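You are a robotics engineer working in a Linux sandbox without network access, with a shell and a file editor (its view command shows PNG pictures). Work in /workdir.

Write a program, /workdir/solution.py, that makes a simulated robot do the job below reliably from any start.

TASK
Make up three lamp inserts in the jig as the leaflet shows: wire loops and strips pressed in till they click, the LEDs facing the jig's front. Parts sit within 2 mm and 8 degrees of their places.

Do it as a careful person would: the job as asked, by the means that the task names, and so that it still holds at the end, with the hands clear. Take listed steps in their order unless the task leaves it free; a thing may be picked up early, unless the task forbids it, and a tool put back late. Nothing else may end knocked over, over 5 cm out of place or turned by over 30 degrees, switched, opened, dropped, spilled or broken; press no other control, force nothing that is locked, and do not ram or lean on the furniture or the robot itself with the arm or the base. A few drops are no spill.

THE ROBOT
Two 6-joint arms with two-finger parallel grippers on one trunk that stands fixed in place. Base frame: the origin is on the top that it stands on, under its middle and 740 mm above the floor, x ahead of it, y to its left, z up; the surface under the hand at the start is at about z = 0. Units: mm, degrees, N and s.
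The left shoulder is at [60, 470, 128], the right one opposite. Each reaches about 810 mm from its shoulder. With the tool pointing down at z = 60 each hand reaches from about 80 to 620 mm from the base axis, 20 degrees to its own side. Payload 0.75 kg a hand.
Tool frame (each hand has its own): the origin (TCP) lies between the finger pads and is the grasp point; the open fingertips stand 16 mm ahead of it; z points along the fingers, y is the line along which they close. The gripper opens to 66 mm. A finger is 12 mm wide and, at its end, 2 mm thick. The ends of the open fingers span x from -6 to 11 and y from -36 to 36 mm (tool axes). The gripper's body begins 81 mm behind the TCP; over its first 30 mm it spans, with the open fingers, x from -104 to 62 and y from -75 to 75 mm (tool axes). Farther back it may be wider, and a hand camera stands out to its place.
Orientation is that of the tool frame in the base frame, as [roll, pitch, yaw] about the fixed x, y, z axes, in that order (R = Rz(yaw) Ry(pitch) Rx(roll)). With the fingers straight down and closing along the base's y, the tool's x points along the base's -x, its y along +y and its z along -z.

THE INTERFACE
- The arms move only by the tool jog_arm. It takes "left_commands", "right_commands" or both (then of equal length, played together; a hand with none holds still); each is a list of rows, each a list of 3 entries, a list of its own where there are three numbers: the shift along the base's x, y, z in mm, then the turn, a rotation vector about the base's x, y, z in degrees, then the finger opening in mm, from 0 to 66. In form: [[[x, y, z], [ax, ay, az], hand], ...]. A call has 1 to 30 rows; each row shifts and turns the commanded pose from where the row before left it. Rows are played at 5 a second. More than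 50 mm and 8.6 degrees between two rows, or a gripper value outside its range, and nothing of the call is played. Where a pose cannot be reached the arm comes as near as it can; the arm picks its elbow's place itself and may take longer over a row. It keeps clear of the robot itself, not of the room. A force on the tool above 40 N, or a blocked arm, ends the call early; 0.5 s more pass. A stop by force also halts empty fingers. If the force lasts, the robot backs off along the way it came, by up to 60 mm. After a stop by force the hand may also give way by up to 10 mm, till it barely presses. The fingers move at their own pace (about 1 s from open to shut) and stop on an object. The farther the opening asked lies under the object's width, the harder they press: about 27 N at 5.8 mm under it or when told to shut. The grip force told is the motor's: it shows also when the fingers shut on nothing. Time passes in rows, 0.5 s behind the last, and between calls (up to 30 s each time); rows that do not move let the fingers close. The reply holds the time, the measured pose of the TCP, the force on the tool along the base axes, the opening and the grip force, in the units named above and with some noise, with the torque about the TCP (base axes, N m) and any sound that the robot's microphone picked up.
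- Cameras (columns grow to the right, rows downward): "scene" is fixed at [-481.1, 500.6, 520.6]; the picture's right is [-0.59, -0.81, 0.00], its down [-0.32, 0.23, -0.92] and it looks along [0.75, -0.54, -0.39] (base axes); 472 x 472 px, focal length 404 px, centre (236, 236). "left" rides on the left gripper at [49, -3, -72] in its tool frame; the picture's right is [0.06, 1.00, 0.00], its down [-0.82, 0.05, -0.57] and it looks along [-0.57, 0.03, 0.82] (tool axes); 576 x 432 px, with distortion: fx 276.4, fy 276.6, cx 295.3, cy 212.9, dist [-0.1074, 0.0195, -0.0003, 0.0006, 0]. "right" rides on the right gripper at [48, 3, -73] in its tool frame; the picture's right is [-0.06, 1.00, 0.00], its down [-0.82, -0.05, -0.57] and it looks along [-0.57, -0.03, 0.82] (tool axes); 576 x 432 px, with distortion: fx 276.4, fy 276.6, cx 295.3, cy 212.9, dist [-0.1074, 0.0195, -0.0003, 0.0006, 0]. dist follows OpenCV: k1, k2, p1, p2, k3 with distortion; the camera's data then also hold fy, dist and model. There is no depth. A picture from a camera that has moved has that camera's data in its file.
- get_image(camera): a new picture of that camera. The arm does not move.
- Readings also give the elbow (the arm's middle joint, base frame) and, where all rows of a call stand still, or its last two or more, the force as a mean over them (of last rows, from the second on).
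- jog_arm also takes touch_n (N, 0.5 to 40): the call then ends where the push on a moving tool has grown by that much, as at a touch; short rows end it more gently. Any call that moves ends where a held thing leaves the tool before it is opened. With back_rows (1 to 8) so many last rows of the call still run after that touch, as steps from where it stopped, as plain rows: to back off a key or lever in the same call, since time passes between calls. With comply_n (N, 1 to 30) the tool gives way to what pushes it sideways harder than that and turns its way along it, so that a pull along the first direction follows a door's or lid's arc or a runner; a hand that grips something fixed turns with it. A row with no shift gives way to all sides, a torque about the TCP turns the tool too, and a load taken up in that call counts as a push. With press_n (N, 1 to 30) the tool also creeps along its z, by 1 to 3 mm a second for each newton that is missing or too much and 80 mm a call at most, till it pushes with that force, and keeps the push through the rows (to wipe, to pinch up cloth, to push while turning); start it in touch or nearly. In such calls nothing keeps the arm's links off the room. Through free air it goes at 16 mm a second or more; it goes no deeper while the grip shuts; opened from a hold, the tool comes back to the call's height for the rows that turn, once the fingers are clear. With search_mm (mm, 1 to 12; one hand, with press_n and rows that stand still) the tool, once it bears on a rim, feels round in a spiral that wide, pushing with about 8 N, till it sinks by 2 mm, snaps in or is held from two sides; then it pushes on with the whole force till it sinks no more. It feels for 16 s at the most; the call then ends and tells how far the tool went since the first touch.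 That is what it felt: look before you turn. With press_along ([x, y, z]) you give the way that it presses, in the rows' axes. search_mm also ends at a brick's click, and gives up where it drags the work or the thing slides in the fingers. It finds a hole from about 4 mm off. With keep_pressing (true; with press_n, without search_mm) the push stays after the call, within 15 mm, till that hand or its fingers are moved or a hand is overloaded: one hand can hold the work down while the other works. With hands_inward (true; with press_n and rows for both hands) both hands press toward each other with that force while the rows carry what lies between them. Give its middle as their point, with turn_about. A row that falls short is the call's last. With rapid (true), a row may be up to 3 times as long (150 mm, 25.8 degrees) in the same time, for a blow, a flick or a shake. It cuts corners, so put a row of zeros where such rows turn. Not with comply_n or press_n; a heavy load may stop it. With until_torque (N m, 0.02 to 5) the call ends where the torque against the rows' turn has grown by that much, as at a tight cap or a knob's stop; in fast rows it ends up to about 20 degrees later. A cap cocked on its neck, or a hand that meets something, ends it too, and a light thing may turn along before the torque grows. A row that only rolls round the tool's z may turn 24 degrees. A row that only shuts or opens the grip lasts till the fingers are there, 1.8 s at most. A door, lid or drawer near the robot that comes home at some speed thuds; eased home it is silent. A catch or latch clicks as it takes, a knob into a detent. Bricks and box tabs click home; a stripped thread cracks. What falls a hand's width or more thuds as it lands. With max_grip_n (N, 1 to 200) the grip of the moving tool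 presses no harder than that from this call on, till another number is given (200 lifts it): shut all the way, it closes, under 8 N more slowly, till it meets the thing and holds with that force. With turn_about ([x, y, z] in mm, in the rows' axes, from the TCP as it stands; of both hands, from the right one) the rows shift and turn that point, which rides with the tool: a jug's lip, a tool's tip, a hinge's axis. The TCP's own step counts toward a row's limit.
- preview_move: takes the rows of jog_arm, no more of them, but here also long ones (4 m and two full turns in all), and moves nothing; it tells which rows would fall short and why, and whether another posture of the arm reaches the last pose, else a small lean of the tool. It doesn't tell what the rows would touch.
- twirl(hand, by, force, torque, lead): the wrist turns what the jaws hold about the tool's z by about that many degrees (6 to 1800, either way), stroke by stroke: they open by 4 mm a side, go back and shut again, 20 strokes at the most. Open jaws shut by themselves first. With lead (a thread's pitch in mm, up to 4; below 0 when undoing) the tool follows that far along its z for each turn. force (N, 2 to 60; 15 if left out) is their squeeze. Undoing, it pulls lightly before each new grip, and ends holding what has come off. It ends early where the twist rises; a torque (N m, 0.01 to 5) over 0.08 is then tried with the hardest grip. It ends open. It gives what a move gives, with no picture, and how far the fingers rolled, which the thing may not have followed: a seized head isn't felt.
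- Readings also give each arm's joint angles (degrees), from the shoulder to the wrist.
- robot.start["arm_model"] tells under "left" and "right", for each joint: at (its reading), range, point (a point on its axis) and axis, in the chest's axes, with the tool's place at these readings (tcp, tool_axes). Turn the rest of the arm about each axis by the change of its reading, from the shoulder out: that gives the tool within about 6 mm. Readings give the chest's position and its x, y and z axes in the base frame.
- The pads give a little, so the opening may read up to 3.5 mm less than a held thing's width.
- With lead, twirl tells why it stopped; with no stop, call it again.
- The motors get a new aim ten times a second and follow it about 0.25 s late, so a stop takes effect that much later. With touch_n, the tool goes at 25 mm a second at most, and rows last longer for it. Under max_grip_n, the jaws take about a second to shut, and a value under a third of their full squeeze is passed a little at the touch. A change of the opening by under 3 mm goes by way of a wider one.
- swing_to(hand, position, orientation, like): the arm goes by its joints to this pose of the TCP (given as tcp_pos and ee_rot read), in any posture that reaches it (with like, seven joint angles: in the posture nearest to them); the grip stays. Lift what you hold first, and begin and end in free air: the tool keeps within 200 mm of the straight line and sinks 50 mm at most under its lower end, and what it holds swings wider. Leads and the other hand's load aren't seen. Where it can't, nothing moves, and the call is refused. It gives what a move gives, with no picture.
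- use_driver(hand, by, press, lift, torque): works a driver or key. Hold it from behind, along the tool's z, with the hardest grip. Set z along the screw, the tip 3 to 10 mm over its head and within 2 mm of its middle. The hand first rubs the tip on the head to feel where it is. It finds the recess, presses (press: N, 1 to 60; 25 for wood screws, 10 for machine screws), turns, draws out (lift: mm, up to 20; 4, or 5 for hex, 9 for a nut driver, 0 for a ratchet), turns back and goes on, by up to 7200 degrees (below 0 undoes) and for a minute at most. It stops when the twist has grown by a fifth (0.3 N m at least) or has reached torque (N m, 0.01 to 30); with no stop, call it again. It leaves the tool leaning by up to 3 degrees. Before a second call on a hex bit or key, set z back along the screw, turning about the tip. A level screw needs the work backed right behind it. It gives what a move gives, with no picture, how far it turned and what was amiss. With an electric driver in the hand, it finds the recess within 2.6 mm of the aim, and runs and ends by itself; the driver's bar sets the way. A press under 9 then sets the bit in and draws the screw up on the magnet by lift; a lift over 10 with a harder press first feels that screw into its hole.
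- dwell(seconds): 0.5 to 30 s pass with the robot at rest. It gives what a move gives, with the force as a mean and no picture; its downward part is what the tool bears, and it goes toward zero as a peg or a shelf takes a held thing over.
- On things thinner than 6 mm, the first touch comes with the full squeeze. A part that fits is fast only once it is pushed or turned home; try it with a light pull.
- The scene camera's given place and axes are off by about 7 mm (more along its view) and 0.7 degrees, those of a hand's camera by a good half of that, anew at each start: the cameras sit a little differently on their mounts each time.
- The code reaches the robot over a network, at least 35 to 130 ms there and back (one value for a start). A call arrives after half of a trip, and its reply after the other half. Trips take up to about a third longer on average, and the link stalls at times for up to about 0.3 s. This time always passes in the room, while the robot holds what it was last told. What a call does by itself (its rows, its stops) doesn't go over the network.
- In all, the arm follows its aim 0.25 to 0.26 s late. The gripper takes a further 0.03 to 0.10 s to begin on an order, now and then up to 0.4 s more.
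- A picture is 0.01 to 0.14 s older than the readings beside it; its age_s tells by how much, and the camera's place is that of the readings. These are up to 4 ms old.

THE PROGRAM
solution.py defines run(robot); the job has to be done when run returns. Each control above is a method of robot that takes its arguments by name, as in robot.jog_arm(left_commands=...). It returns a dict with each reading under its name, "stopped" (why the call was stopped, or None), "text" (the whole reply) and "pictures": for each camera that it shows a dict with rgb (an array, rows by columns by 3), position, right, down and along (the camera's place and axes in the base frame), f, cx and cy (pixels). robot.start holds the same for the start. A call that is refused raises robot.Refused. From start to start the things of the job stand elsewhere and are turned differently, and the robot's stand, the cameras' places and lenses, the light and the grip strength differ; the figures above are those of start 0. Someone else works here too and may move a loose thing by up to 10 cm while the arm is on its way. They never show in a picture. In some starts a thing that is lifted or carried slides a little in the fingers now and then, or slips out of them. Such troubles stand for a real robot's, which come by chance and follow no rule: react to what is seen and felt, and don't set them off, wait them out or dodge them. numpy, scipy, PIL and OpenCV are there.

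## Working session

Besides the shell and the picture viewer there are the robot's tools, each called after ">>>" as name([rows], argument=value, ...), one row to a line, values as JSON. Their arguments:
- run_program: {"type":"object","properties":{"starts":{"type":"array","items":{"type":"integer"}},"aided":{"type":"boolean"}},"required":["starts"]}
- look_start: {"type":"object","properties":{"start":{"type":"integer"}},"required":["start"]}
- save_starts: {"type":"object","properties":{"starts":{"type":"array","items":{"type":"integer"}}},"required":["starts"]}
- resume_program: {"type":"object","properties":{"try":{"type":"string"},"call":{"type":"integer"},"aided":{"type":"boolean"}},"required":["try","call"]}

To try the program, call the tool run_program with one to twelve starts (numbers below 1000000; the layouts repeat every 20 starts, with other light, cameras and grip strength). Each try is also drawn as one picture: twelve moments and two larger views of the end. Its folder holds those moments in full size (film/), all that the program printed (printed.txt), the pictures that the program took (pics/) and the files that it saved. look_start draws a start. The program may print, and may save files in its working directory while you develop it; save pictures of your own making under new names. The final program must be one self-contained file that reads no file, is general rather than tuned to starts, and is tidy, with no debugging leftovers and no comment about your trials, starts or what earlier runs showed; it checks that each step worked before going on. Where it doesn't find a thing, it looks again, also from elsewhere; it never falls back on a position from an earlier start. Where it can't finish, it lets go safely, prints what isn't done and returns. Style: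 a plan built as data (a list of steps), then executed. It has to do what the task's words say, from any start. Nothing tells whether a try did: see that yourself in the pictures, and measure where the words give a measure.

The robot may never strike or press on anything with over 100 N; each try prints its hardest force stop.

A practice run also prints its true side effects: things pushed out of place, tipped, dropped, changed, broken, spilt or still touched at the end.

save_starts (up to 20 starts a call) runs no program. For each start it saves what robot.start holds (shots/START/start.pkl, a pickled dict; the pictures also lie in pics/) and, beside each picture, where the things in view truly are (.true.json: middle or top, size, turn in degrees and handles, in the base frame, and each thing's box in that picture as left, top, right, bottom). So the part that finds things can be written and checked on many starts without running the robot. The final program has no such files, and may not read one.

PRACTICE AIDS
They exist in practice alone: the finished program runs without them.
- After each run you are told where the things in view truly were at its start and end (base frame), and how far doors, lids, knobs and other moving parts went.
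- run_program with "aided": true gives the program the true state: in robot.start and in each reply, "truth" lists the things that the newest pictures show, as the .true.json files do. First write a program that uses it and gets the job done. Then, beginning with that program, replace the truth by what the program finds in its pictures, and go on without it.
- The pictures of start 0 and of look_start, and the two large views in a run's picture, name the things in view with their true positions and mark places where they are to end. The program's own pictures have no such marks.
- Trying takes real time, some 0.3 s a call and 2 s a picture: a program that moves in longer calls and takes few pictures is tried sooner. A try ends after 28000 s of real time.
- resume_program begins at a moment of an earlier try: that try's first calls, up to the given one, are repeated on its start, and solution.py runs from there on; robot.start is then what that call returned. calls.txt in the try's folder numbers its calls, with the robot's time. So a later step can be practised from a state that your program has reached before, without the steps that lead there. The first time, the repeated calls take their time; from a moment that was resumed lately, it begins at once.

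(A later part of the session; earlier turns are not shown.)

```bash
cd /workdir && cat src/i_bench.py src/h_things.py
```

```text
# ---------------------------------------------------------------- the bench as a whole

DOWN, HALF_TURN = np.diag([-1.0, 1.0, -1.0]), flat(0, 0, 0, 180)
ALOFT, TABLE = 350.0, box(-2000, 2000, -2000, 2000, -100, 0)
# side, bearing and distance from the shoulder, lean of the tool, and its roll
LOOKOUTS = [("left", -45, 380, 30, 150), ("left", -10, 260, 0, 45), ("left", -50, 320, 0, -45), ("left", -10, 260, 0, -15),
            ("right", 60, 330, 10, 0), ("right", 40, 260, 0, 0), ("right", 30, 380, 30, -150),
            ("left", -60, 340, 10, 0), ("left", 0, 260, 30, -150), ("left", -75, 300, 0, -90),
            ("right", 70, 380, 15, -150), ("left", -20, 400, 25, 90), ("left", -40, 260, 0, 120)]
# each fixture, what stands in it, where, and how loosely
FIXTURES = [(JIG, RING, RINGS, (0.2, 0.2, 0.1, 0.1, 0.1, 0.3)), (LOOP_RACK, LOOP, LOOP_HOLDERS, (0.5, 0.7, 0.1, 2, 4, 2)),
            (STRIP_RACK, STRIP, STRIP_HOLDERS, (0.7, 0.4, 0.1, 1.6, 1, 2))]
NEXT_WORKPLACE = [box(-90, 400, -700, -190, 0, 110), box(110, 400, -700, -230, 0, 280)]
# how much the errors of the joints' readings change as an arm moves, and when it has gone astray
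WANDER, ASTRAY = np.array([(0.5, 0.5, 0.7, 1.3, 1.3, 1.3), (0.2, 0.2, 0.25, 0.4, 0.4, 0.4)])
# how far a part may be from where it is taken to be: just pinched and sliding (the tool's axes), and in its seat
PINCHED, SLID, SEATED = np.array([(0.6, 0.15, 0.6, 0.6, 1.5, 0.6), (1.0, 0.05, 1.0, 0.2, 2.0, 0.2), (0.4, 0.4, 0.5, 1, 1, 2)])
RESTS = {"left": (-10, 260, 0, 0), "right": (15, 260, 0, 0)}


def aloft(side, bearing, distance, lean, roll):
    facing = turn(Z * bearing)
    return pose(SHOULDER[side] * [1, 1, 0] + facing @ (distance, 0, ALOFT), facing @ turn(Y * -lean) @ DOWN @ turn(Z * roll))


class Bench:
    """The two arms and all that is known of the things around them."""

    def __init__(self, robot):
        self.belief, self.sounds, adrift = Belief(), [], set(SHOULDER)
        self.arms = {side: Arm(robot, self.belief, self.sounds, adrift, side) for side in SHOULDER}
        self.things, self.photos, self.lost, self.surveyed = [], [], [], False
        self.walls = [box(-900, 900, 595, 900, 0, 900)]
        self.unknown = [box(240, 900, -900, 900, 30, 305), box(-900, 900, -900, 900, 30, 100)]

    def all(self, kind):
        return [thing for thing in self.things if thing.kind is kind]

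    def add(self, kind, local, sigmas, parent=None):
        self.things.append(Thing(kind, self.belief, local, sigmas, parent))
        return self.things[-1]

    def loose(self, kind):
        """The parts of a kind that lie on the table or stand in their rack."""
        return [part for part in self.all(kind) if part.parent is None or part.stands_in(LOOP_RACK, STRIP_RACK)]

    def inside(self, holder):
        return [thing for thing in self.things if holder and thing.parent is holder]

    def forget(self, part):
        self.lost.append((part.kind, part.at[:3, 3] * [1, 1, 0]))
        self.things = [thing for thing in self.things if part not in (thing, thing.parent)]

    def held(self, arm):
        return next(iter(self.inside(arm.pinch)), None)

    def loaded(self):
        return [arm for arm in self.arms.values() if self.held(arm)]

    # ---- moving

    def other(self, arm):
        return next(each for each in self.arms.values() if each is not arm)

    def obstacles(self, without=()):
        """The boxes of all that stands still."""
        boxes = [placed(thing.at, thing.kind.boxes) for thing in self.things if thing not in without]
        return np.concatenate([ROBOT_BOXES, self.walls + self.unknown, *boxes])

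    def room(self, arm, others=None):
        """What an arm has to keep clear of, with the other arm where it is or in each of some postures."""
        other, held = self.other(arm), self.held(arm)
        frames = links(other.side, np.reshape(other.joints if others is None else others, (-1, 6)))
        boxes = [placed(frames[n], parts).reshape(-1, 4, 4) for n, parts in {**ARM_BOXES, 5: self.hand(other)}.items()]
        return Room(arm.side, np.concatenate([self.obstacles([held, *self.inside(held)]), [TABLE], *boxes]), self.hand(arm))

    def hand(self, arm):
        held = self.held(arm)
        return [*hand_boxes(arm.opening), *(placed(inv(arm.at) @ held.at, held.kind.boxes) if held else ())]

    def make_room(self, arm, *tools):
        """Parks the other arm if it is near any of these poses of an arm."""
        postures = inverse(arm.side, np.array(tools))
        if (self.room(arm).clearance(postures) < np.minimum(self.room(arm, []).clearance(postures), 20)).any():
            self.park(self.other(arm))

    def reach(self, arm, tool):
        """Takes the tool to a pose by a free way. Tells whether there is one."""
        room, goal = self.room(arm), inverse(arm.side, tool)
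        path = room.route(arm.joints, goal) if room.clearance(goal)[0] >= 0 else None
        if path is not None:
            arm.follow(path)
        return path is not None

    def travel(self, arm, tool):
        if not self.reach(arm, tool):
            self.park(self.other(arm))
            if not self.reach(arm, tool):
                raise Trouble(f"the {arm.side} arm has no free way")

    def rise(self, arm):
        """Takes a hand straight up over all that stands on the bench, leaning it outward as far as that takes."""
        here, across = arm.at, turn(Z * arm.joints[0]) @ Y
        tools = [pose((*here[:2, 3], max(here[2, 3], ALOFT)), turn(-across * lean) @ here[:3, :3]) for lean in range(0, 60, 10)]
        arm.follow([arm.joints, max(inverse(arm.side, np.array(tools)), key=lambda goal: min(in_range(goal), 12))], 0.7)

    def look_out(self, side, *lookout):
        self.travel(self.arms[side], aloft(side, *lookout))
        return self.arms[side].photo()

    def park(self, arm):
        rest = aloft(arm.side, *RESTS[arm.side])
        if np.abs(inverse(arm.side, rest) - arm.joints).max() > 8:
            self.reach(arm, rest)

    def vantage(self, arm, place, height, bearing, distances, others=None):
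        """A pose from which a free hand's camera sees a place, or None.

        It looks from about `height` degrees over the place and `bearing` degrees to either side of its x axis.
        """
        heading, lean, roll, aside, distance = np.array(list(itertools.product(
            range(0, 360, 15), range(0, 81, 10), (0, 180), (12, 25, 38), distances)), float).T
        tools = about(2, heading) @ about(1, -lean) @ pose(rotation=DOWN) @ about(2, roll)
        sights = (tools @ about(1, -aside))[:, :3, 2]
        tools[:, :3, 3] = place[:3, 3] - sights * distance[:, None] - tools[:, :3, :3] @ arm.camera.local[:3, 3]
        joints, seen = inverse(arm.side, tools), -sights @ place[:3, :3]
        over = np.degrees(np.arcsin(np.clip(seen[:, 2], -1, 1))) - height
        beside = np.degrees(np.abs(np.arctan2(seen[:, 1], seen[:, 0]))) - bearing
        cost = distance / 40 + np.square(over / 12) + np.square(beside / 20) + np.linalg.norm(joints - arm.joints, axis=1) / 150
        likely = np.flatnonzero((in_range(joints) > 5) & (np.abs(over - 3) < 20) & (np.abs(beside) < 51))
        gap = self.room(arm, others).clearance(joints[likely])
        if not (gap > 18).any():
            return None
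        best = likely[np.argmin(np.where(gap > 18, cost[likely] - gap / 8, np.inf))]
        DEBUG(1, "vantage", distance[best], over[best] + height, beside[best] + bearing, lean[best], roll[best], aside[best], gap[likely == best], joints[best])
        return tools[best]

    def outlooks(self, place):
        """Photos of the table round a place, from ever new sides."""
        for arm in self.arms.values():
            arm.opening = arm.opening if self.held(arm) else WIDE
        arms = sorted(self.arms.values(), key=lambda arm: norm(place - SHOULDER[arm.side]))
        self.park(arms[1])
        toward = SHOULDER[arms[0].side] - place
        sides = np.degrees(np.arctan2(toward[1], toward[0])) + np.array([0, 100, -100, 180])
        plans = [(arm, flat(*place, yaw)) for arm in arms for yaw in sides] + [(self.arms[each[0]], each) for each in LOOKOUTS]
        for arm, aim in plans:
            tool = aloft(*aim) if isinstance(aim, tuple) else self.vantage(arm, aim, 65, 0, (280, 340, 400))
            if tool is not None and self.reach(arm, tool):
                self.look(arm, *self.all(JIG))
                yield self.photo

    # ---- seeing

    def scenery(self, photo, shape, at, without=()):
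        """The other things that show near a shape, with their poses in the camera's frame."""
        def bounds(points):
            pixels = photo.pixels(points)
            return pixels.min(0), pixels.max(0)

        (low, high), camera, bodies = bounds(apply(at, shape.corners)), inv(photo.at), []
        for thing in self.things:
            if thing not in without and thing.kind is not LEAFLET:
                there = camera @ thing.at
                points = apply(there, thing.kind.shape.corners)
                first, last = bounds(points)
                if points[:, 2].max() > 20 and (first < high + 8).all() and (last > low - 8).all():
                    bodies.append((thing.kind.shape, there))
        return bodies

    def match_thing(self, photo, thing, least):
        """Matches a thing, with all that is fixed to it, where it is expected. The better the match, the more it may surprise."""
        fixed = [part for part in self.inside(thing) if part.kind is RING or part.kind is LOOP and part.home]
        shape = Shape(thing.kind.shape.height).join(thing.kind.shape, np.eye(4))
        for part in fixed:
            shape.join(part.kind.shape, part.nominal)
        other = self.other(photo.arm)
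        loads = [part for part in map(self.held, self.loaded()) if part is not thing]
        photo.hide([(finger_shape(other.width), other.at), *((part.kind.shape, part.at) for part in loads)])
        guess, doubt = self.belief.expect(photo, thing)
        around = self.scenery(photo, shape, guess, [thing, *fixed, *loads])
        found = locate(photo, shape, guess, doubt, around, 0.2 if np.trace(doubt[:3, :3]) > 4 else 0.08)
        gate = np.interp(found.score - thing.kind.least, (0, 0.35), (10, 45))
        good = found.score > least and self.belief.learn(photo, thing, found.at, noise_of(found, thing.kind), gate)
        DEBUG(3, "measure", photo, thing, guess, doubt, found, good)
        if good and thing.kind is CAP and thing.sureness < 0.1 and not thing.stands_in(RING):
            self.check_front(thing, found.score - locate(photo, shape, found.at @ HALF_TURN, spread(*[0.3] * 5, 2), around).score)
        return good

    @staticmethod
    def check_front(cap, evidence):
        """A cap looks much the same from behind, so each look adds to the evidence for its tab's side."""
        cap.sureness += evidence
        DEBUG(1, "front", evidence, cap.sureness)
        if cap.sureness < -0.025:
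            cap.put(cap.local @ HALF_TURN, SEATED, cap.parent)
            cap.sureness = 0.0
            raise Trouble("the cap's tab is on its other side")

    def measure(self, photo, thing):
        """Learns where a thing is from a photo, searching farther if it isn't where expected. Tells whether it was seen."""
        if self.match_thing(photo, thing, thing.kind.least):
            return True
        doubt = self.belief.doubt.copy()
        self.belief.loosen(photo.arm.depends[:6], ASTRAY)
        if thing.parent in [arm.pinch for arm in self.arms.values()]:
            self.belief.loosen(thing.parent.index, SLID * 3)
        elif thing.kind in (CAP, LOOP, STRIP):
            self.belief.loosen(thing.index, SEATED * 3)
        if self.match_thing(photo, thing, thing.kind.least + 0.2):
            return True
        self.belief.doubt = doubt
        return False

    def look(self, arm, *things):
        """Takes a photo and measures these things in it. Tells for each whether it was there."""
        self.photo = arm.photo()
        for each in self.arms.values():
            gone, each.last_look = np.abs(each.read - each.last_look), each.read
            self.belief.loosen(each.depends[:6], 0.02 + 0.015 * np.sqrt(gone) + 0.003 * norm(gone) * WANDER)
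        return [self.measure(self.photo, thing) for thing in things]

    def calibrate_mount(self, arm, photos):
        found = fit_fingers(photos, photos[0].width, inv(arm.camera.local))
        if found is None or not self.belief.learn(arm.camera, arm, found, spread(0.3, 0.1, 0.35, 0.15, 0.25, 0.15)):
            raise Trouble(f"the {arm.side} camera doesn't show its fingers")
        for photo in photos:
            photo.hide()

    def find_fixture(self, kind, parts, seats, sigmas):
        """Looks for a fixture in the photos, and adds it with the parts that stand in it."""
        yaws, whole = np.arange(-40, 41, 4), Shape().join(kind.shape, np.eye(4))
        for seat in seats if parts is RING else ():
            whole.join(parts.shape, seat)

        def seek(photo, guess, doubt):
            return locate(photo, whole, guess, doubt, [(parts.shape, guess @ seat) for seat in seats if parts is not RING])

        hints = [(score, at, photo) for photo in self.photos for score, at in peaks(votes(photo, kind, yaws), yaws, kind.height, 2)]
        tried = [(score, seek(photo, inv(photo.at) @ at, spread(4, 4, 8, 1.2, 1.2, 2)), at, photo)
                 for score, at, photo in sorted(hints, key=lambda hint: -hint[0])[:4]]
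        score, found, at, photo = max(tried, key=lambda each: each[0] * each[1].score)
        DEBUG(1, kind.name, [(round(t[0], 2), round(t[1].score, 2), t[2][:2, 3]) for t in tried])
        if score < 0.2 or found.score < 0.25:
            return
        fixture = self.add(kind, at, STANDING)
        for seat in seats:
            self.add(parts, seat, sigmas, fixture)
        self.belief.learn(photo, fixture, found.at, noise_of(found, kind))
        for other in self.photos:
            if other is not photo and extent(other, whole, inv(other.at) @ fixture.at)[1] > 0.55:
                found = seek(other, *self.belief.expect(other, fixture))
                if found.score > 0.3:
                    self.belief.learn(other, fixture, found.at, noise_of(found, kind))

    def find_leaflet(self):
        yaws = np.arange(-36, 37, 2)
        score, at = peaks(sum(votes(photo, LEAFLET, yaws) for photo in self.photos), yaws, 0, 1)[0]
        DEBUG(1, "leaflet", score)
        if score > 0.6:
            self.add(LEAFLET, at, STANDING)

    def find_walls(self):
        """Takes all that lies beyond the table's far and left edges for walls."""
        wood = np.array([layer(photo, "wood", 0) for photo in self.photos])
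        seen, wooden = (~np.isnan(wood)).sum(0), np.nansum(wood, 0)
        xs, ys = GRID[:, 0, 0], GRID[0, :, 1]

        def edge(places, seen, wooden):
            return places[(wooden > 0.45 * seen) & (wooden > 12)].max(initial=595)

        left = edge(ys, seen[xs > 150][:100].sum(0), wooden[xs > 150][:100].sum(0))
        far = edge(xs, seen[:, (ys > 330) & (ys < left)].sum(1), wooden[:, (ys > 330) & (ys < left)].sum(1))
        self.walls = [box(-900, 1200, left + 4, 1200, 0, 900), box(far + 4, 1200, -1200, 1200, 0, 900)]

    def recognise_cap(self, photo, near, without=()):
        """Matches a cap that stands near a place, whichever way it is turned."""
        camera, reach = inv(photo.at), 9 * photo.f / norm(near - photo.at[:3, 3])
        around = self.scenery(photo, CAP.shape, camera @ pose(near), without)
        shrink = max(1.0, extent(photo, CAP.shape, camera @ pose(near))[0] / 40)
        slid = [slide(photo, CAP.shape, camera @ flat(*near, yaw), reach, shrink, around) for yaw in range(0, 360, 15)]
        first, second = sorted(slid, key=lambda each: -each[1])[:2]
        guesses = first[0], first[0] @ HALF_TURN, second[0]
        return max((locate(photo, CAP.shape, guess, spread(0.5, 0.5, 0.5, 0.5, 0.5, 4), around) for guess in guesses),
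                   key=lambda found: found.score)

    def find_caps(self, photos):
        """Adds the caps on the table that show in these photos and aren't known yet."""
        taken = covered(self.obstacles(), 8)
        hints = [(score, at[:3, 3], photo) for photo in photos for score, at in peaks(votes(photo, CAP, [0]) * ~taken, [0], 0, 4)]
        hints.sort(key=lambda hint: norm(hint[1] - hint[2].at[:3, 3]) / max(hint[0], 0.01))
        for score, near, photo in hints:
            if score > 0.35 and len(self.all(CAP)) < 3 and all(norm(cap.at[:3, 3] - near) > 35 for cap in self.all(CAP)):
                found = self.recognise_cap(photo, near)
                DEBUG(1, "cap", round(score, 2), round(found.score, 2), (photo.at @ found.at)[:3, 3], yaw_of(photo.at @ found.at))
                if found.score > 0.68:
                    self.belief.learn(photo, self.add(CAP, flat(*near, yaw_of(photo.at @ found.at)), STANDING), found.at, noise_of(found, CAP))

    def survey(self):
        """Looks over the bench from one lookout after another, until all that the job needs is found."""
        for arm in self.arms.values():
            arm.steady()
            self.rise(arm)
        for lookout in LOOKOUTS[:7]:
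            self.photos.append(self.look_out(*lookout))
        for arm in self.arms.values():
            self.calibrate_mount(arm, [photo for photo in self.photos if photo.arm is arm])
        fresh = self.photos
        for lookout in [*LOOKOUTS[7:], None]:
            for fixture in FIXTURES:
                if not self.all(fixture[0]):
                    self.find_fixture(*fixture)
            if not self.all(LEAFLET):
                self.find_leaflet()
            self.find_walls()
            self.find_caps(fresh)
            if lookout is None or len(self.all(CAP)) == 3 and all(self.all(kind) for kind in (JIG, LOOP_RACK, STRIP_RACK, LEAFLET)):
                break
            fresh = [self.look_out(*lookout)]
            self.photos = self.photos + fresh
        missing = [kind.name for kind in (JIG, LOOP_RACK, STRIP_RACK, LEAFLET) if not self.all(kind)]
        if missing:
            raise Trouble("not found: " + ", ".join(missing))
        self.unknown, self.surveyed = list(placed(self.all(LOOP_RACK)[0].at, NEXT_WORKPLACE)), True


# ---------------------------------------------------------------- the things of the job, and how to find them

CELL = 4.0
GRID = np.stack(np.meshgrid(np.arange(-160, 860, CELL), np.arange(-640, 880, CELL), [0.0], indexing="ij"), -1)[:, :, 0]
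STANDING = (25, 25, 0.2, 0.1, 0.1, 6)


class Kind:
    """A shape, the boxes to keep clear of, and pairs of points at which a feature is high and low.

    The size that it has in a picture tells its distance to within the share `ranging`.
    A match counts if it explains the share `least` of the edges.
    """

    def __init__(self, name, shape, boxes, feature=None, probes=(), height=0.0, ranging=0.002, least=0.3):
        self.name, self.shape, self.boxes = name, shape, np.reshape(boxes, (-1, 4, 4))
        self.feature, self.probes, self.height, self.ranging, self.least = feature, np.array(probes, float), height, ranging, least


def rim_probes(high, low, z, count):
    return np.stack([circle(high, z, count)[1:], circle(low, z, count)[1:]], 1)


def around_seats(seats, probes):
    return np.concatenate([apply(seat, probes) for seat in seats])


def leaflet_probes():
    def on_face(up, y):
        return 0.454 * up, y, 0.891 * up

    foot = [(on_face(9, y), (-8, y, 0)) for y in np.linspace(-195, 195, 9)]
    sides = [(on_face(up, 203 * sign), on_face(up, 218 * sign)) for up in (9, 45, 90, 160, 230, 288) for sign in (1, -1)]
    return foot + sides + [(on_face(288, y), on_face(306, y)) for y in np.linspace(-195, 195, 5)]


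RING = Kind("ring", ring_shape(), [])
JIG = Kind("jig", plate_shape(), [box(-52, 44, -140, 140, -12, 7)], "blue",
           around_seats(RINGS, np.concatenate([rim_probes(24.5, 14, 5, 6), rim_probes(24.5, 35, 5, 7)])), BOARD_TOP)
LOOP_RACK = Kind("loop rack", rack_shape((52, 74.7), (3.42, 10.63), (1.1, 8.4), 5.28, LOOP_HOLDERS),
                 [box(-52, 52, -75, 75, -12, 6)], "blue",
                 around_seats(LOOP_HOLDERS, [((0, y / 8, 5), (x, y, 5)) for x, y in ((22, 0), (-22, 0), (0, 26), (0, -26))]), BOARD_TOP)
STRIP_RACK = Kind("strip rack", rack_shape((24, 85), (4.75, 9.85), (1.6, 6.45), 29.7, STRIP_HOLDERS),
                  [box(-24, 24, -85, 85, -12, 0), box(-5, 5, -68, 68, 0, 30)], "blue",
                  around_seats(STRIP_HOLDERS, [((0, 0, 14), (x, y, 14)) for x, y in ((24, 0), (-24, 0), (0, 29), (0, -29))]),
                  BOARD_TOP, 0.03)
LEAFLET = Kind("leaflet", leaflet_shape(),
               [*placed(pose(rotation=turn(Y * -63)), box(-5, 302, -218, 218, -70, 6)), box(50, 200, -218, 218, 0, 60)],
               "pale", leaflet_probes())
CAP = Kind("cap", cap_shape(), [box(-21, 25, -19, 19, 0, 4), box(-15, 15, -13, 13, 0, 13), box(-4, 4, -8, 8, 0, 21.5)], "pale",
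           np.concatenate([rim_probes(17, 30, 4, 12), rim_probes(8, 34, 4, 5)]))
LOOP = Kind("loop", loop_shape(), [box(-2, 2, -8, 8, 0, 25)])
STRIP = Kind("strip", strip_shape(), [box(-3, 3, -6, 6, 0, 90), box(-7, 7, -11, 11, 90, 292)], ranging=0.02, least=0.2)


class Thing(Frame):
    """`slot` is a part's place in its rack, `home` tells that it is fitted and checked, `misses` lists grasps that failed.

    `sureness` is the evidence that a cap's tab is on the side where it is taken to be.
    """
    home, misses, sureness = False, (), 0.0

    def __init__(self, kind, belief, local, sigmas, parent=None):
        super().__init__(belief, local, sigmas, parent)
        self.kind, self.slot = kind, local

    def stands_in(self, *kinds):
        return isinstance(self.parent, Thing) and self.parent.kind in kinds


def layer(photo, feature, height, farthest=750.0):
    """A feature of a photo as it shows on the grid at one height; NaN where it doesn't."""
    points = apply(inv(photo.at), GRID + Z * height)
    pixels = photo.pixels(points).astype(np.float32)
    pixels[(points[..., 2] < 30) | (np.linalg.norm(points, axis=-1) > farthest)] = -9
    return cv2.remap(photo.features[feature], pixels, None, cv2.INTER_NEAREST, borderValue=np.nan)


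def votes(photo, kind, yaws):
    """For each yaw and each place on the grid, the mean contrast between a kind's probes."""
    layers = {z: layer(photo, kind.feature, z + kind.height) for z in np.unique(kind.probes[..., 2])}
    margin = int(np.linalg.norm(kind.probes[..., :2], axis=-1).max() / CELL) + 2
    layers = {z: np.pad(values, margin, constant_values=np.nan) for z, values in layers.items()}
    result = np.zeros((len(yaws), *GRID.shape[:2]), np.float32)
    for total, yaw in zip(result, yaws):
        corners = np.rint(apply(flat(0, 0, 0, yaw), kind.probes)[..., :2] / CELL).astype(int) + margin
        for pair, heights in zip(corners, kind.probes[..., 2]):
            high, low = (layers[z][x:x + GRID.shape[0], y:y + GRID.shape[1]] for (x, y), z in zip(pair, heights))
            total += cv2.patchNaNs(high - low, 0)
    return result / len(kind.probes)


def peaks(scores, yaws, height, count):
    """The best scores and their poses, no two close together."""
    best, found = scores.max(0), []
    for _ in range(count):
        x, y = np.unravel_index(best.argmax(), best.shape)
        found.append((float(best[x, y]), flat(*GRID[x, y, :2], height, yaws[scores[:, x, y].argmax()])))
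        best[max(x - 7, 0):x + 8, max(y - 7, 0):y + 9] = 0
    return found


def covered(boxes, margin):
    """The places on the grid that lie under any of these boxes, if it comes near the table."""
    result = np.zeros(GRID.shape[:2], bool)
    for each in boxes:
        result |= (np.abs((GRID + 5 * Z - each[:3, 3]) @ each[:3, :3]) < each[3, :3] + margin).all(-1)
    return result


def extent(photo, shape, at):
    """How large a shape shows in a photo, in pixels, and the share of it that can be used."""
    points = apply(at, shape.corners[::3])
    pixels = np.rint(photo.pixels(points)).astype(int)
    inside = (points[:, 2] > 20) & (pixels >= 0).all(1) & (pixels < photo.size).all(1)
    if not inside.any():
        return 0.0, 0.0
    span = np.ptp(np.clip(pixels[points[:, 2] > 20], 0, photo.size), axis=0)
    return float(np.sqrt(span.prod())), photo.usable[pixels[inside, 1], pixels[inside, 0]].sum() / len(points)


def variants(photo, shape, guess, doubt, step):
    """Poses, `step` pixels apart, along the way in which a doubt changes a shape's look the most, shifts aside."""
    corners, axes = shape.corners[::3], np.linalg.cholesky(doubt + 1e-6 * np.eye(6))
    flows = np.array([photo.pixels(apply(guess @ nudge(0.1 * axis), corners)) for axis in axes.T])
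    flows = (flows - photo.pixels(apply(guess, corners))) * 10 / np.sqrt(len(corners))
    ways, sizes, _ = np.linalg.svd((flows - flows.mean(1, keepdims=True)).reshape(6, -1), full_matrices=False)
    count = min(int(3.5 * sizes[0] / step), 6)
    return [guess @ nudge(axes @ ways[:, 0] * n * step / sizes[0]) for n in range(-count, count + 1)]


def locate(photo, shape, guess, doubt, around=(), showing=0.2):
    """Matches a shape, if that share of it shows in a photo, first sliding and turning it about if the guess is too vague."""
    size, share = extent(photo, shape, guess)
    if share < showing:
        return Match(guess)
    fine, starts = max(1.0, size / 120), [guess]
    reach = 3 * np.sqrt(np.trace(doubt[:3, :3]) / 2) * photo.f / max(guess[2, 3], 50)
    turned = variants(photo, shape, guess, doubt, 2 * fine)
    if reach > 2.5 * fine or len(turned) > 1:
        slid = [slide(photo, shape, each, min(reach + 2, 70), fine * (1.6 if size > 60 else 1), around) for each in turned]
        starts.append(max(slid, key=lambda each: each[1])[0])
    shrinks = (2 * fine, fine) if size > 50 else (fine,)
    return max((match(photo, shape, guess, 6 * doubt + spread(*[0.4] * 6), shrinks, around, start) for start in starts),
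               key=lambda found: found.score)


def noise_of(found, kind):
    """The covariance of a match, with what the model's flaws add."""
    far, axes = norm(found.at[:3, 3]), found.at[:3, :3]
    sight = axes.T @ found.at[:3, 3] / far
    flaws = spread(*[0.08 + 0.0007 * far] * 3, *[0.15 + 25 / np.sqrt(found.area + 1)] * 3)
    flaws[:3, :3] += np.outer(sight, sight) * (far * (kind.ranging + 0.25 / np.sqrt(found.area + 1))) ** 2
    return np.linalg.inv(found.information + np.eye(6) * 1e-4) + flaws
```

```bash
cd /workdir && cat src/c_vision.py src/f_belief.py src/a_math.py
```

```text
# ---------------------------------------------------------------- vision: draw a model, match it to a picture

class View:
    """A picture with the lens distortion taken out. `read` is the camera's pose as the robot tells it."""

    def __init__(self, shot):
        rgb = np.sqrt(np.asarray(shot["rgb"], np.float32) / 255)
        margin = 40 if "dist" in shot else 0
        self.f, self.centre = float(shot["f"]), np.array([shot["cx"], shot["cy"]], float) + margin
        lens = np.array([[self.f, 0, shot["cx"]], [0, shot.get("fy", self.f), shot["cy"]], [0, 0, 1]])
        ideal = np.array([[self.f, 0, self.centre[0]], [0, self.f, self.centre[1]], [0, 0, 1]])
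        height, width = rgb.shape[:2]
        self.size = np.array([width, height]) + 2 * margin
        u, v = cv2.initUndistortRectifyMap(lens, np.array(shot.get("dist", np.zeros(5)), float), None, ideal,
                                           tuple(int(n) for n in self.size), cv2.CV_32FC1)
        self.image = cv2.remap(rgb, u, v, cv2.INTER_CUBIC, borderMode=cv2.BORDER_REPLICATE)
        self.usable = (u > 1) & (v > 1) & (u < width - 2) & (v < height - 2)
        axes = np.array([shot["right"], shot["down"], shot["along"]], float).T
        self.read = pose(shot["position"], Rotation.from_matrix(axes).as_matrix())

    def pixels(self, points):
        """Where points given in the camera's frame show."""
        points = np.asarray(points, float)
        return points[..., :2] / np.maximum(points[..., 2:], 1.0) * self.f + self.centre

    def rays(self, pixels):
        plane = (np.asarray(pixels, float) - self.centre) / self.f
        return np.concatenate([plane, np.ones_like(plane[..., :1])], -1)

    def on_level(self, camera, pixels, height):
        """The points at that height which show at these pixels, for a camera at that pose."""
        rays = self.rays(pixels) @ camera[:3, :3].T
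        return camera[:3, 3] + rays * (height - camera[2, 3]) / np.minimum(rays[..., 2:], -1e-3)


def rasterise(quads, focal, centre, width, height):
    """The number of the nearest quad at each pixel (-1 for none), and the inverse of its depth."""
    normals = np.cross(quads[:, 2] - quads[:, 0], quads[:, 3] - quads[:, 1])
    offsets = np.einsum("ij,ij->i", normals, quads[:, 0])
    shown = np.flatnonzero((offsets < -1e-6) & (quads[..., 2].min(1) > 5))
    corners = quads[shown, :, :2] / quads[shown, :, 2:] * focal + centre
    planes = normals[shown] / offsets[shown, None]

    def runs(first, last):
        counts = np.maximum(last - first, 0)
        owner = np.repeat(np.arange(len(counts)), counts)
        return owner, np.arange(counts.sum()) + np.repeat(first - np.cumsum(counts) + counts, counts)

    def whole(values, limit):
        return np.clip(np.ceil(values), 0, limit).astype(int)

    face, row = runs(whole(corners[..., 1].min(1), height), whole(corners[..., 1].max(1), height))
    start, end = corners[face], np.roll(corners, -1, 1)[face]
    above, below = start[..., 1] - row[:, None], end[..., 1] - row[:, None]
    crosses = (above <= 0) != (below <= 0)
    column = start[..., 0] + (end[..., 0] - start[..., 0]) * above / np.where(crosses, above - below, 1)
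    span, column = runs(whole(np.where(crosses, column, 1e6).min(1), width),
                        whole(np.where(crosses, column, -1e6).max(1), width))
    slope = planes[face, 0] / focal
    base = planes[face, 1] * (row - centre[1]) / focal + planes[face, 2] - slope * centre[0]
    keys = ((slope[span] * column + base[span]) * 1e9).astype(np.int64) * 4096 + (shown[face] + 1)[span]
    buffer = np.zeros(width * height, np.int64)
    np.maximum.at(buffer, (row * width)[span] + column, keys)
    buffer = buffer.reshape(height, width)
    return (buffer & 4095) - 1, (buffer >> 12) * 1e-9


def band_pass(stack, blur):
    """Keeps the edges of a stack of pictures, and drops their grain and their smooth shading."""
    fine = cv2.GaussianBlur(stack, (0, 0), blur)
    return (fine - cv2.GaussianBlur(fine, (0, 0), 2.2)).reshape(stack.shape)


class Window:
    """A part of a view, scaled down by `shrink`, in which models are drawn and compared with the picture."""
    FINE = 3

    def __init__(self, view, points, shrink=1.0, margin=9):
        pixels = view.pixels(points)
        low = np.clip(np.floor(pixels.min(0) - margin * shrink), 0, view.size).astype(int)
        high = np.clip(np.ceil(pixels.max(0) + margin * shrink), 0, view.size).astype(int)
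        self.width, self.height = (int(n) for n in (high - low) // shrink)
        self.empty = min(self.width, self.height) < 12
        if self.empty:
            return
        self.f, self.centre = view.f / shrink, (view.centre - low) / shrink
        part = np.s_[low[1]:high[1], low[0]:high[0]]
        image, usable = view.image[part], view.usable[part].astype(np.float32)
        if shrink > 1:
            scale, size = np.eye(2, 3) / shrink, (self.width, self.height)
            image = cv2.warpAffine(cv2.GaussianBlur(image, (0, 0), 0.4 * shrink), scale, size)
            usable = cv2.warpAffine(usable, scale, size)
        self.image = np.ascontiguousarray(image)
        self.edges = band_pass(self.image, 0.6)
        self.usable = cv2.erode(usable, np.ones((5, 5), np.uint8)) > 0.99
        self.blur = float(np.hypot(0.7, 0.9 / shrink))

    def draw(self, bodies):
        """Draws (shape, pose in the camera's frame) pairs: each patch's share of each pixel, and what is in front."""
        quads = np.concatenate([apply(at, shape.quads) for shape, at in bodies])
        firsts = np.cumsum([1] + [len(shape.colours) for shape, _ in bodies])
        patch = np.concatenate([[0]] + [shape.patch + first for (shape, _), first in zip(bodies, firsts)])
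        owner = np.concatenate([[-1]] + [np.full(len(shape.patch), n) for n, (shape, _) in enumerate(bodies)])
        colours = np.concatenate([[WOOD]] + [shape.colours for shape, _ in bodies])
        fine, width, height = self.FINE, self.width, self.height
        quad, nearness = rasterise(quads, self.f * fine, self.centre * fine + (fine - 1) / 2, width * fine, height * fine)
        drawn = patch[quad + 1]
        seen = np.bincount(drawn.ravel(), minlength=len(colours)) > 0
        index = (np.cumsum(seen) - 1)[drawn]
        cell = (np.arange(height * fine) // fine * width)[:, None] + np.arange(width * fine) // fine
        count = int(seen.sum())
        shares = np.bincount((cell * count + index).ravel(), minlength=height * width * count)
        shares = shares.reshape(height, width, count).astype(np.float32) / fine ** 2
        front = cv2.dilate(np.floor(nearness * 1e6) * 64 + owner[quad + 1] + 1, np.ones((2 * fine + 1,) * 2, np.uint8))
        front = front[fine // 2::fine, fine // 2::fine].astype(np.int64)
        return shares, np.sqrt(colours[seen] / 255.0), (front & 63) - 1, (front >> 6) * 1e-6

    def explain(self, shares, colours, weights):
        """Finds the colour of each patch, near its nominal one, that explains the picture's edges best."""
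        used = weights > 0
        root = np.sqrt(weights[used])[:, None]
        basis = band_pass(shares, self.blur)[used]
        weighted, target = basis * root, self.edges[used] * root
        nominal = (shares[used] @ colours).mean(0)
        colours = colours * self.image[used].mean(0) / nominal
        normal = (weighted.T @ weighted).astype(float)
        stiff = np.diag(0.03 * np.diag(normal) + 0.05)
        colours = np.linalg.solve(normal + stiff, weighted.T @ target + stiff @ colours).astype(np.float32)
        return colours, self.edges[used] - basis @ colours

    def motion(self, picture, nearness, mine, at):
        """How the drawn picture's edges change with the six parts of a twist of the body at that pose."""
        row, column = np.nonzero(mine)
        rays = np.stack([(column - self.centre[0]) / self.f, (row - self.centre[1]) / self.f, np.ones(len(row))], 1)
        near = np.maximum(nearness[mine], 1e-4)[:, None]
        lever = rays / near - at[:3, 3]
        moves = np.concatenate([np.broadcast_to(at[:3, :3].T, (len(row), 3, 3)),
                                np.cross(at[:3, :3].T, lever[:, None]) * np.radians(1)], 1)
        flow = (moves[..., :2] - rays[:, None, :2] * moves[..., 2:]) * (near * self.f)[:, None]
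        down, right = np.gradient(picture, axis=(0, 1))
        change = np.zeros((self.height, self.width, 3, 6), np.float32)
        change[mine] = -(right[mine][..., None] * flow[:, None, :, 0] + down[mine][..., None] * flow[:, None, :, 1])
        return band_pass(change.reshape(self.height, self.width, 18), self.blur).reshape(change.shape)


class Match:
    """A body's pose in the camera's frame, its information matrix, and the share of the edges that it explains."""

    def __init__(self, at, information=None, score=0.0, area=0.0):
        self.at, self.score, self.area = at, score, area
        self.information = np.zeros((6, 6)) if information is None else information


def match(view, shape, guess, doubt, shrinks, around, start, rounds=7):
    """Fits the pose of a shape to a view, from coarse to fine.

    `doubt` is the covariance of the guess, as a twist in the shape's frame. `around` lists other
    (shape, pose) pairs, which are drawn where they are.
    """
    at, prior, found = start, np.linalg.inv(doubt), Match(guess)
    for shrink in shrinks:
        window = Window(view, apply(at, shape.corners), shrink)
        if window.empty:
            return Match(guess)
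        for _ in range(rounds):
            shares, colours, owner, nearness = window.draw([(shape, at), *around])
            mine = owner == 0
            used = (cv2.dilate(mine.astype(np.uint8), np.ones((5, 5), np.uint8)) > 0) & window.usable
            if used.sum() < 30:
                return Match(guess)
            weights = used.astype(np.float32)
            _, misfit = window.explain(shares, colours, weights)
            misfit = np.square(misfit).sum(1)
            scale = 2.0 * np.mean(misfit) + 1e-6
            weights[used] = 1 / (1 + misfit / scale)
            colours, misfit = window.explain(shares, colours, weights)
            jacobian = window.motion(shares @ colours, nearness, mine, at)[used].reshape(-1, 6).astype(float)
            weighted = jacobian * np.repeat(weights[used], 3)[:, None] / (scale * 12)
            information = weighted.T @ jacobian
            step = np.linalg.solve(information + prior, weighted.T @ misfit.ravel() - prior @ twist_of(inv(guess) @ at))
            at = at @ nudge(step * 1.25)
            score = 1 - np.square(misfit).sum() / np.square(window.edges[used]).sum()
            found = Match(at, information, float(score), float(used.sum() * shrink ** 2))
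            if step @ (information + prior) @ step < 0.3:
                break
    return found


def slide(view, shape, guess, reach, shrink=2.0, around=()):
    """Slides the drawn shape over the picture by up to `reach` pixels. Gives the best pose and its correlation."""
    window = Window(view, apply(guess, shape.corners), shrink, 6 + reach / shrink)
    if window.empty:
        return guess, -1.0
    shares, colours, owner, _ = window.draw([(shape, guess), *around])
    mine = cv2.dilate((owner == 0).astype(np.uint8), np.ones((3, 3), np.uint8))
    if mine.sum() < 20:
        return guess, -1.0
    left, top, width, height = cv2.boundingRect(mine)
    part = np.s_[top:top + height, left:left + width]
    mask = np.repeat(mine[part][..., None], 3, 2).astype(np.float32)
    pattern = band_pass((shares @ colours).astype(np.float32), 1.0)[part] * mask
    steps = int(reach / shrink)

    def correlate(values, weights):
        values = np.pad(values * window.usable[..., None], ((steps, steps), (steps, steps), (0, 0)))
        return cv2.matchTemplate(values[top:top + height + 2 * steps, left:left + width + 2 * steps], weights, cv2.TM_CCORR)

    picture, power = band_pass(window.image, 0.9), np.square(pattern)
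    energy = np.maximum(correlate(picture * picture, mask), 0) + 0.03 * power.sum()
    shown = 0.9 * correlate(np.ones_like(picture), power) + 0.1 * power.sum()
    agreement = correlate(picture, pattern) / np.sqrt(energy * shown + 1e-9)
    _, best, _, where = cv2.minMaxLoc(agreement)
    middle = apply(guess, shape.corners.mean(0))
    moved = view.rays(view.pixels(middle) + (np.array(where) - steps) * shrink) * middle[2]
    return pose(moved - middle) @ guess, best


def fit_fingers(views, opening, guess):
    """The tool's pose in the camera's frame, from the outline of the dark fingers against changing backgrounds."""
    view, (points, directions) = views[0], finger_edges(opening)
    light = np.max([np.square(each.image.mean(2)) for each in views], 0)
    along = view.pixels(apply(guess, points + 0.1 * directions)) - view.pixels(apply(guess, points))
    outward = along[:, ::-1] * [-1, 1] / np.linalg.norm(along, axis=1, keepdims=True)

    def sample(pixels):
        return cv2.remap(light, pixels.astype(np.float32), None, cv2.INTER_LINEAR, borderMode=cv2.BORDER_REPLICATE)

    shifts = np.array(list(itertools.product(np.linspace(-24, 24, 31), repeat=3)))
    pixels = view.pixels(apply(guess, points + shifts[:, None]))
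    contrast = np.minimum(sample(pixels + 5 * outward) - sample(pixels - 5 * outward), 0.15)
    twist = np.r_[shifts[contrast.sum(1).argmax()], 0, 0, 0]
    for reach in (10, 6, 3):
        steps = np.arange(-reach, reach + 0.1, 0.25)
        lines = view.pixels(apply(guess @ nudge(twist), points))[:, None] + outward[:, None] * steps[:, None]
        rise = cv2.GaussianBlur(np.gradient(sample(lines), axis=1), (0, 0), 4, sigmaY=0.01)
        edge, weights = lines[np.arange(len(lines)), rise.argmax(1)], np.clip(rise.max(1) / 0.005, 0, 1)

        def off(trial):
            return ((view.pixels(apply(guess @ nudge(trial), points)) - edge) * outward).sum(1)

        twist = least_squares(lambda trial: np.r_[off(trial) * weights * 6 / reach, trial / (6, 6, 6, 0.6, 0.6, 0.6)],
                              twist, loss="cauchy").x
    return guess @ nudge(twist) if np.mean((np.abs(off(twist)) < 1) & (weights > 0.5)) > 0.7 else None


# ---------------------------------------------------------------- what is known of the arms and the things

class Belief:
    """A Kalman filter over corrections to the joint readings, the cameras' mounts and the poses of things."""

    def __init__(self):
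        self.mean, self.doubt = np.zeros(0), np.zeros((0, 0))

    def add(self, sigmas):
        count = len(sigmas)
        self.mean, self.doubt = np.pad(self.mean, (0, count)), np.pad(self.doubt, (0, count))
        index = np.arange(len(self.mean) - count, len(self.mean))
        self.loosen(index, sigmas)
        return index

    def loosen(self, index, sigmas):
        self.doubt[index, index] += np.square(sigmas)

    def relation(self, first, second):
        """The pose of the second frame in the first, and how it changes with each correction."""
        at, slopes = inv(first.at) @ second.at, np.zeros((6, len(self.mean)))
        for n in np.setxor1d(first.depends, second.depends):
            self.mean[n] += 0.01
            slopes[:, n] = twist_of(inv(at) @ inv(first.at) @ second.at) / 0.01
            self.mean[n] -= 0.01
        return at, slopes

    def expect(self, first, second):
        """The pose of the second frame in the first, and its covariance."""
        at, slopes = self.relation(first, second)
        return at, slopes @ self.doubt @ slopes.T

    def learn(self, first, second, measured, noise, gate=45.0):
        """Takes in a measured pose of the second frame in the first, unless it is too much of a surprise."""
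        before = self.mean.copy()
        for _ in range(3):
            at, slopes = self.relation(first, second)
            surprise = twist_of(inv(at) @ measured) + slopes @ (self.mean - before)
            weight = np.linalg.inv(slopes @ self.doubt @ slopes.T + noise)
            gain = self.doubt @ slopes.T @ weight
            self.mean = before + gain @ surprise
        if surprise @ weight @ surprise > gate:
            self.mean = before
            return False
        self.doubt = self.doubt - gain @ slopes @ self.doubt
        self.doubt = (self.doubt + self.doubt.T) / 2
        return True


class Frame:
    """An uncertain pose in the frame of a parent, or in the base frame."""

    def __init__(self, belief, local, sigmas, parent=None):
        self.belief = belief
        self.put(local, sigmas, parent)

    def put(self, local, sigmas, parent=None):
        self.nominal, self.index, self.parent = local, self.belief.add(sigmas), parent

    @property
    def local(self):
        return self.nominal @ nudge(self.belief.mean[self.index])

    @property
    def at(self):
        return self.local if self.parent is None else self.parent.at @ self.local

    @property
    def depends(self):
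        return self.index if self.parent is None else np.r_[self.parent.depends, self.index]
import contextlib
import itertools
import re
from functools import cached_property

import cv2
import numpy as np
from scipy.optimize import least_squares
from scipy.spatial.transform import Rotation

# ---------------------------------------------------------------- poses (4 x 4 matrices; mm and degrees)

X, Y, Z = np.eye(3)


def turn(vector):
    return Rotation.from_rotvec(np.array(vector, float), degrees=True).as_matrix()


def turn_of(matrix):
    return Rotation.from_matrix(matrix[:3, :3]).as_rotvec(degrees=True)


def pose(place=(0, 0, 0), rotation=None):
    result = np.eye(4)
    result[:3, 3] = place
    if rotation is not None:
        result[:3, :3] = rotation
    return result


def flat(x, y, z=0.0, yaw=0.0):
    return pose((x, y, z), turn(Z * yaw))


def nudge(twist):
    return pose(twist[:3], turn(twist[3:]))


def twist_of(matrix):
    return np.r_[matrix[:3, 3], turn_of(matrix)]


def inv(matrix):
    return pose(-matrix[:3, :3].T @ matrix[:3, 3], matrix[:3, :3].T)


def apply(matrix, points):
    return np.asarray(points, float) @ matrix[:3, :3].T + matrix[:3, 3]


def yaw_of(matrix):
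    return np.degrees(np.arctan2(matrix[1, 0], matrix[0, 0]))


def norm(vector):
    return float(np.linalg.norm(vector))


def wrap(angle, period=360.0):
    return (angle + period / 2) % period - period / 2


def spread(*sigmas):
    return np.diag(np.square(np.array(sigmas, float)))
```

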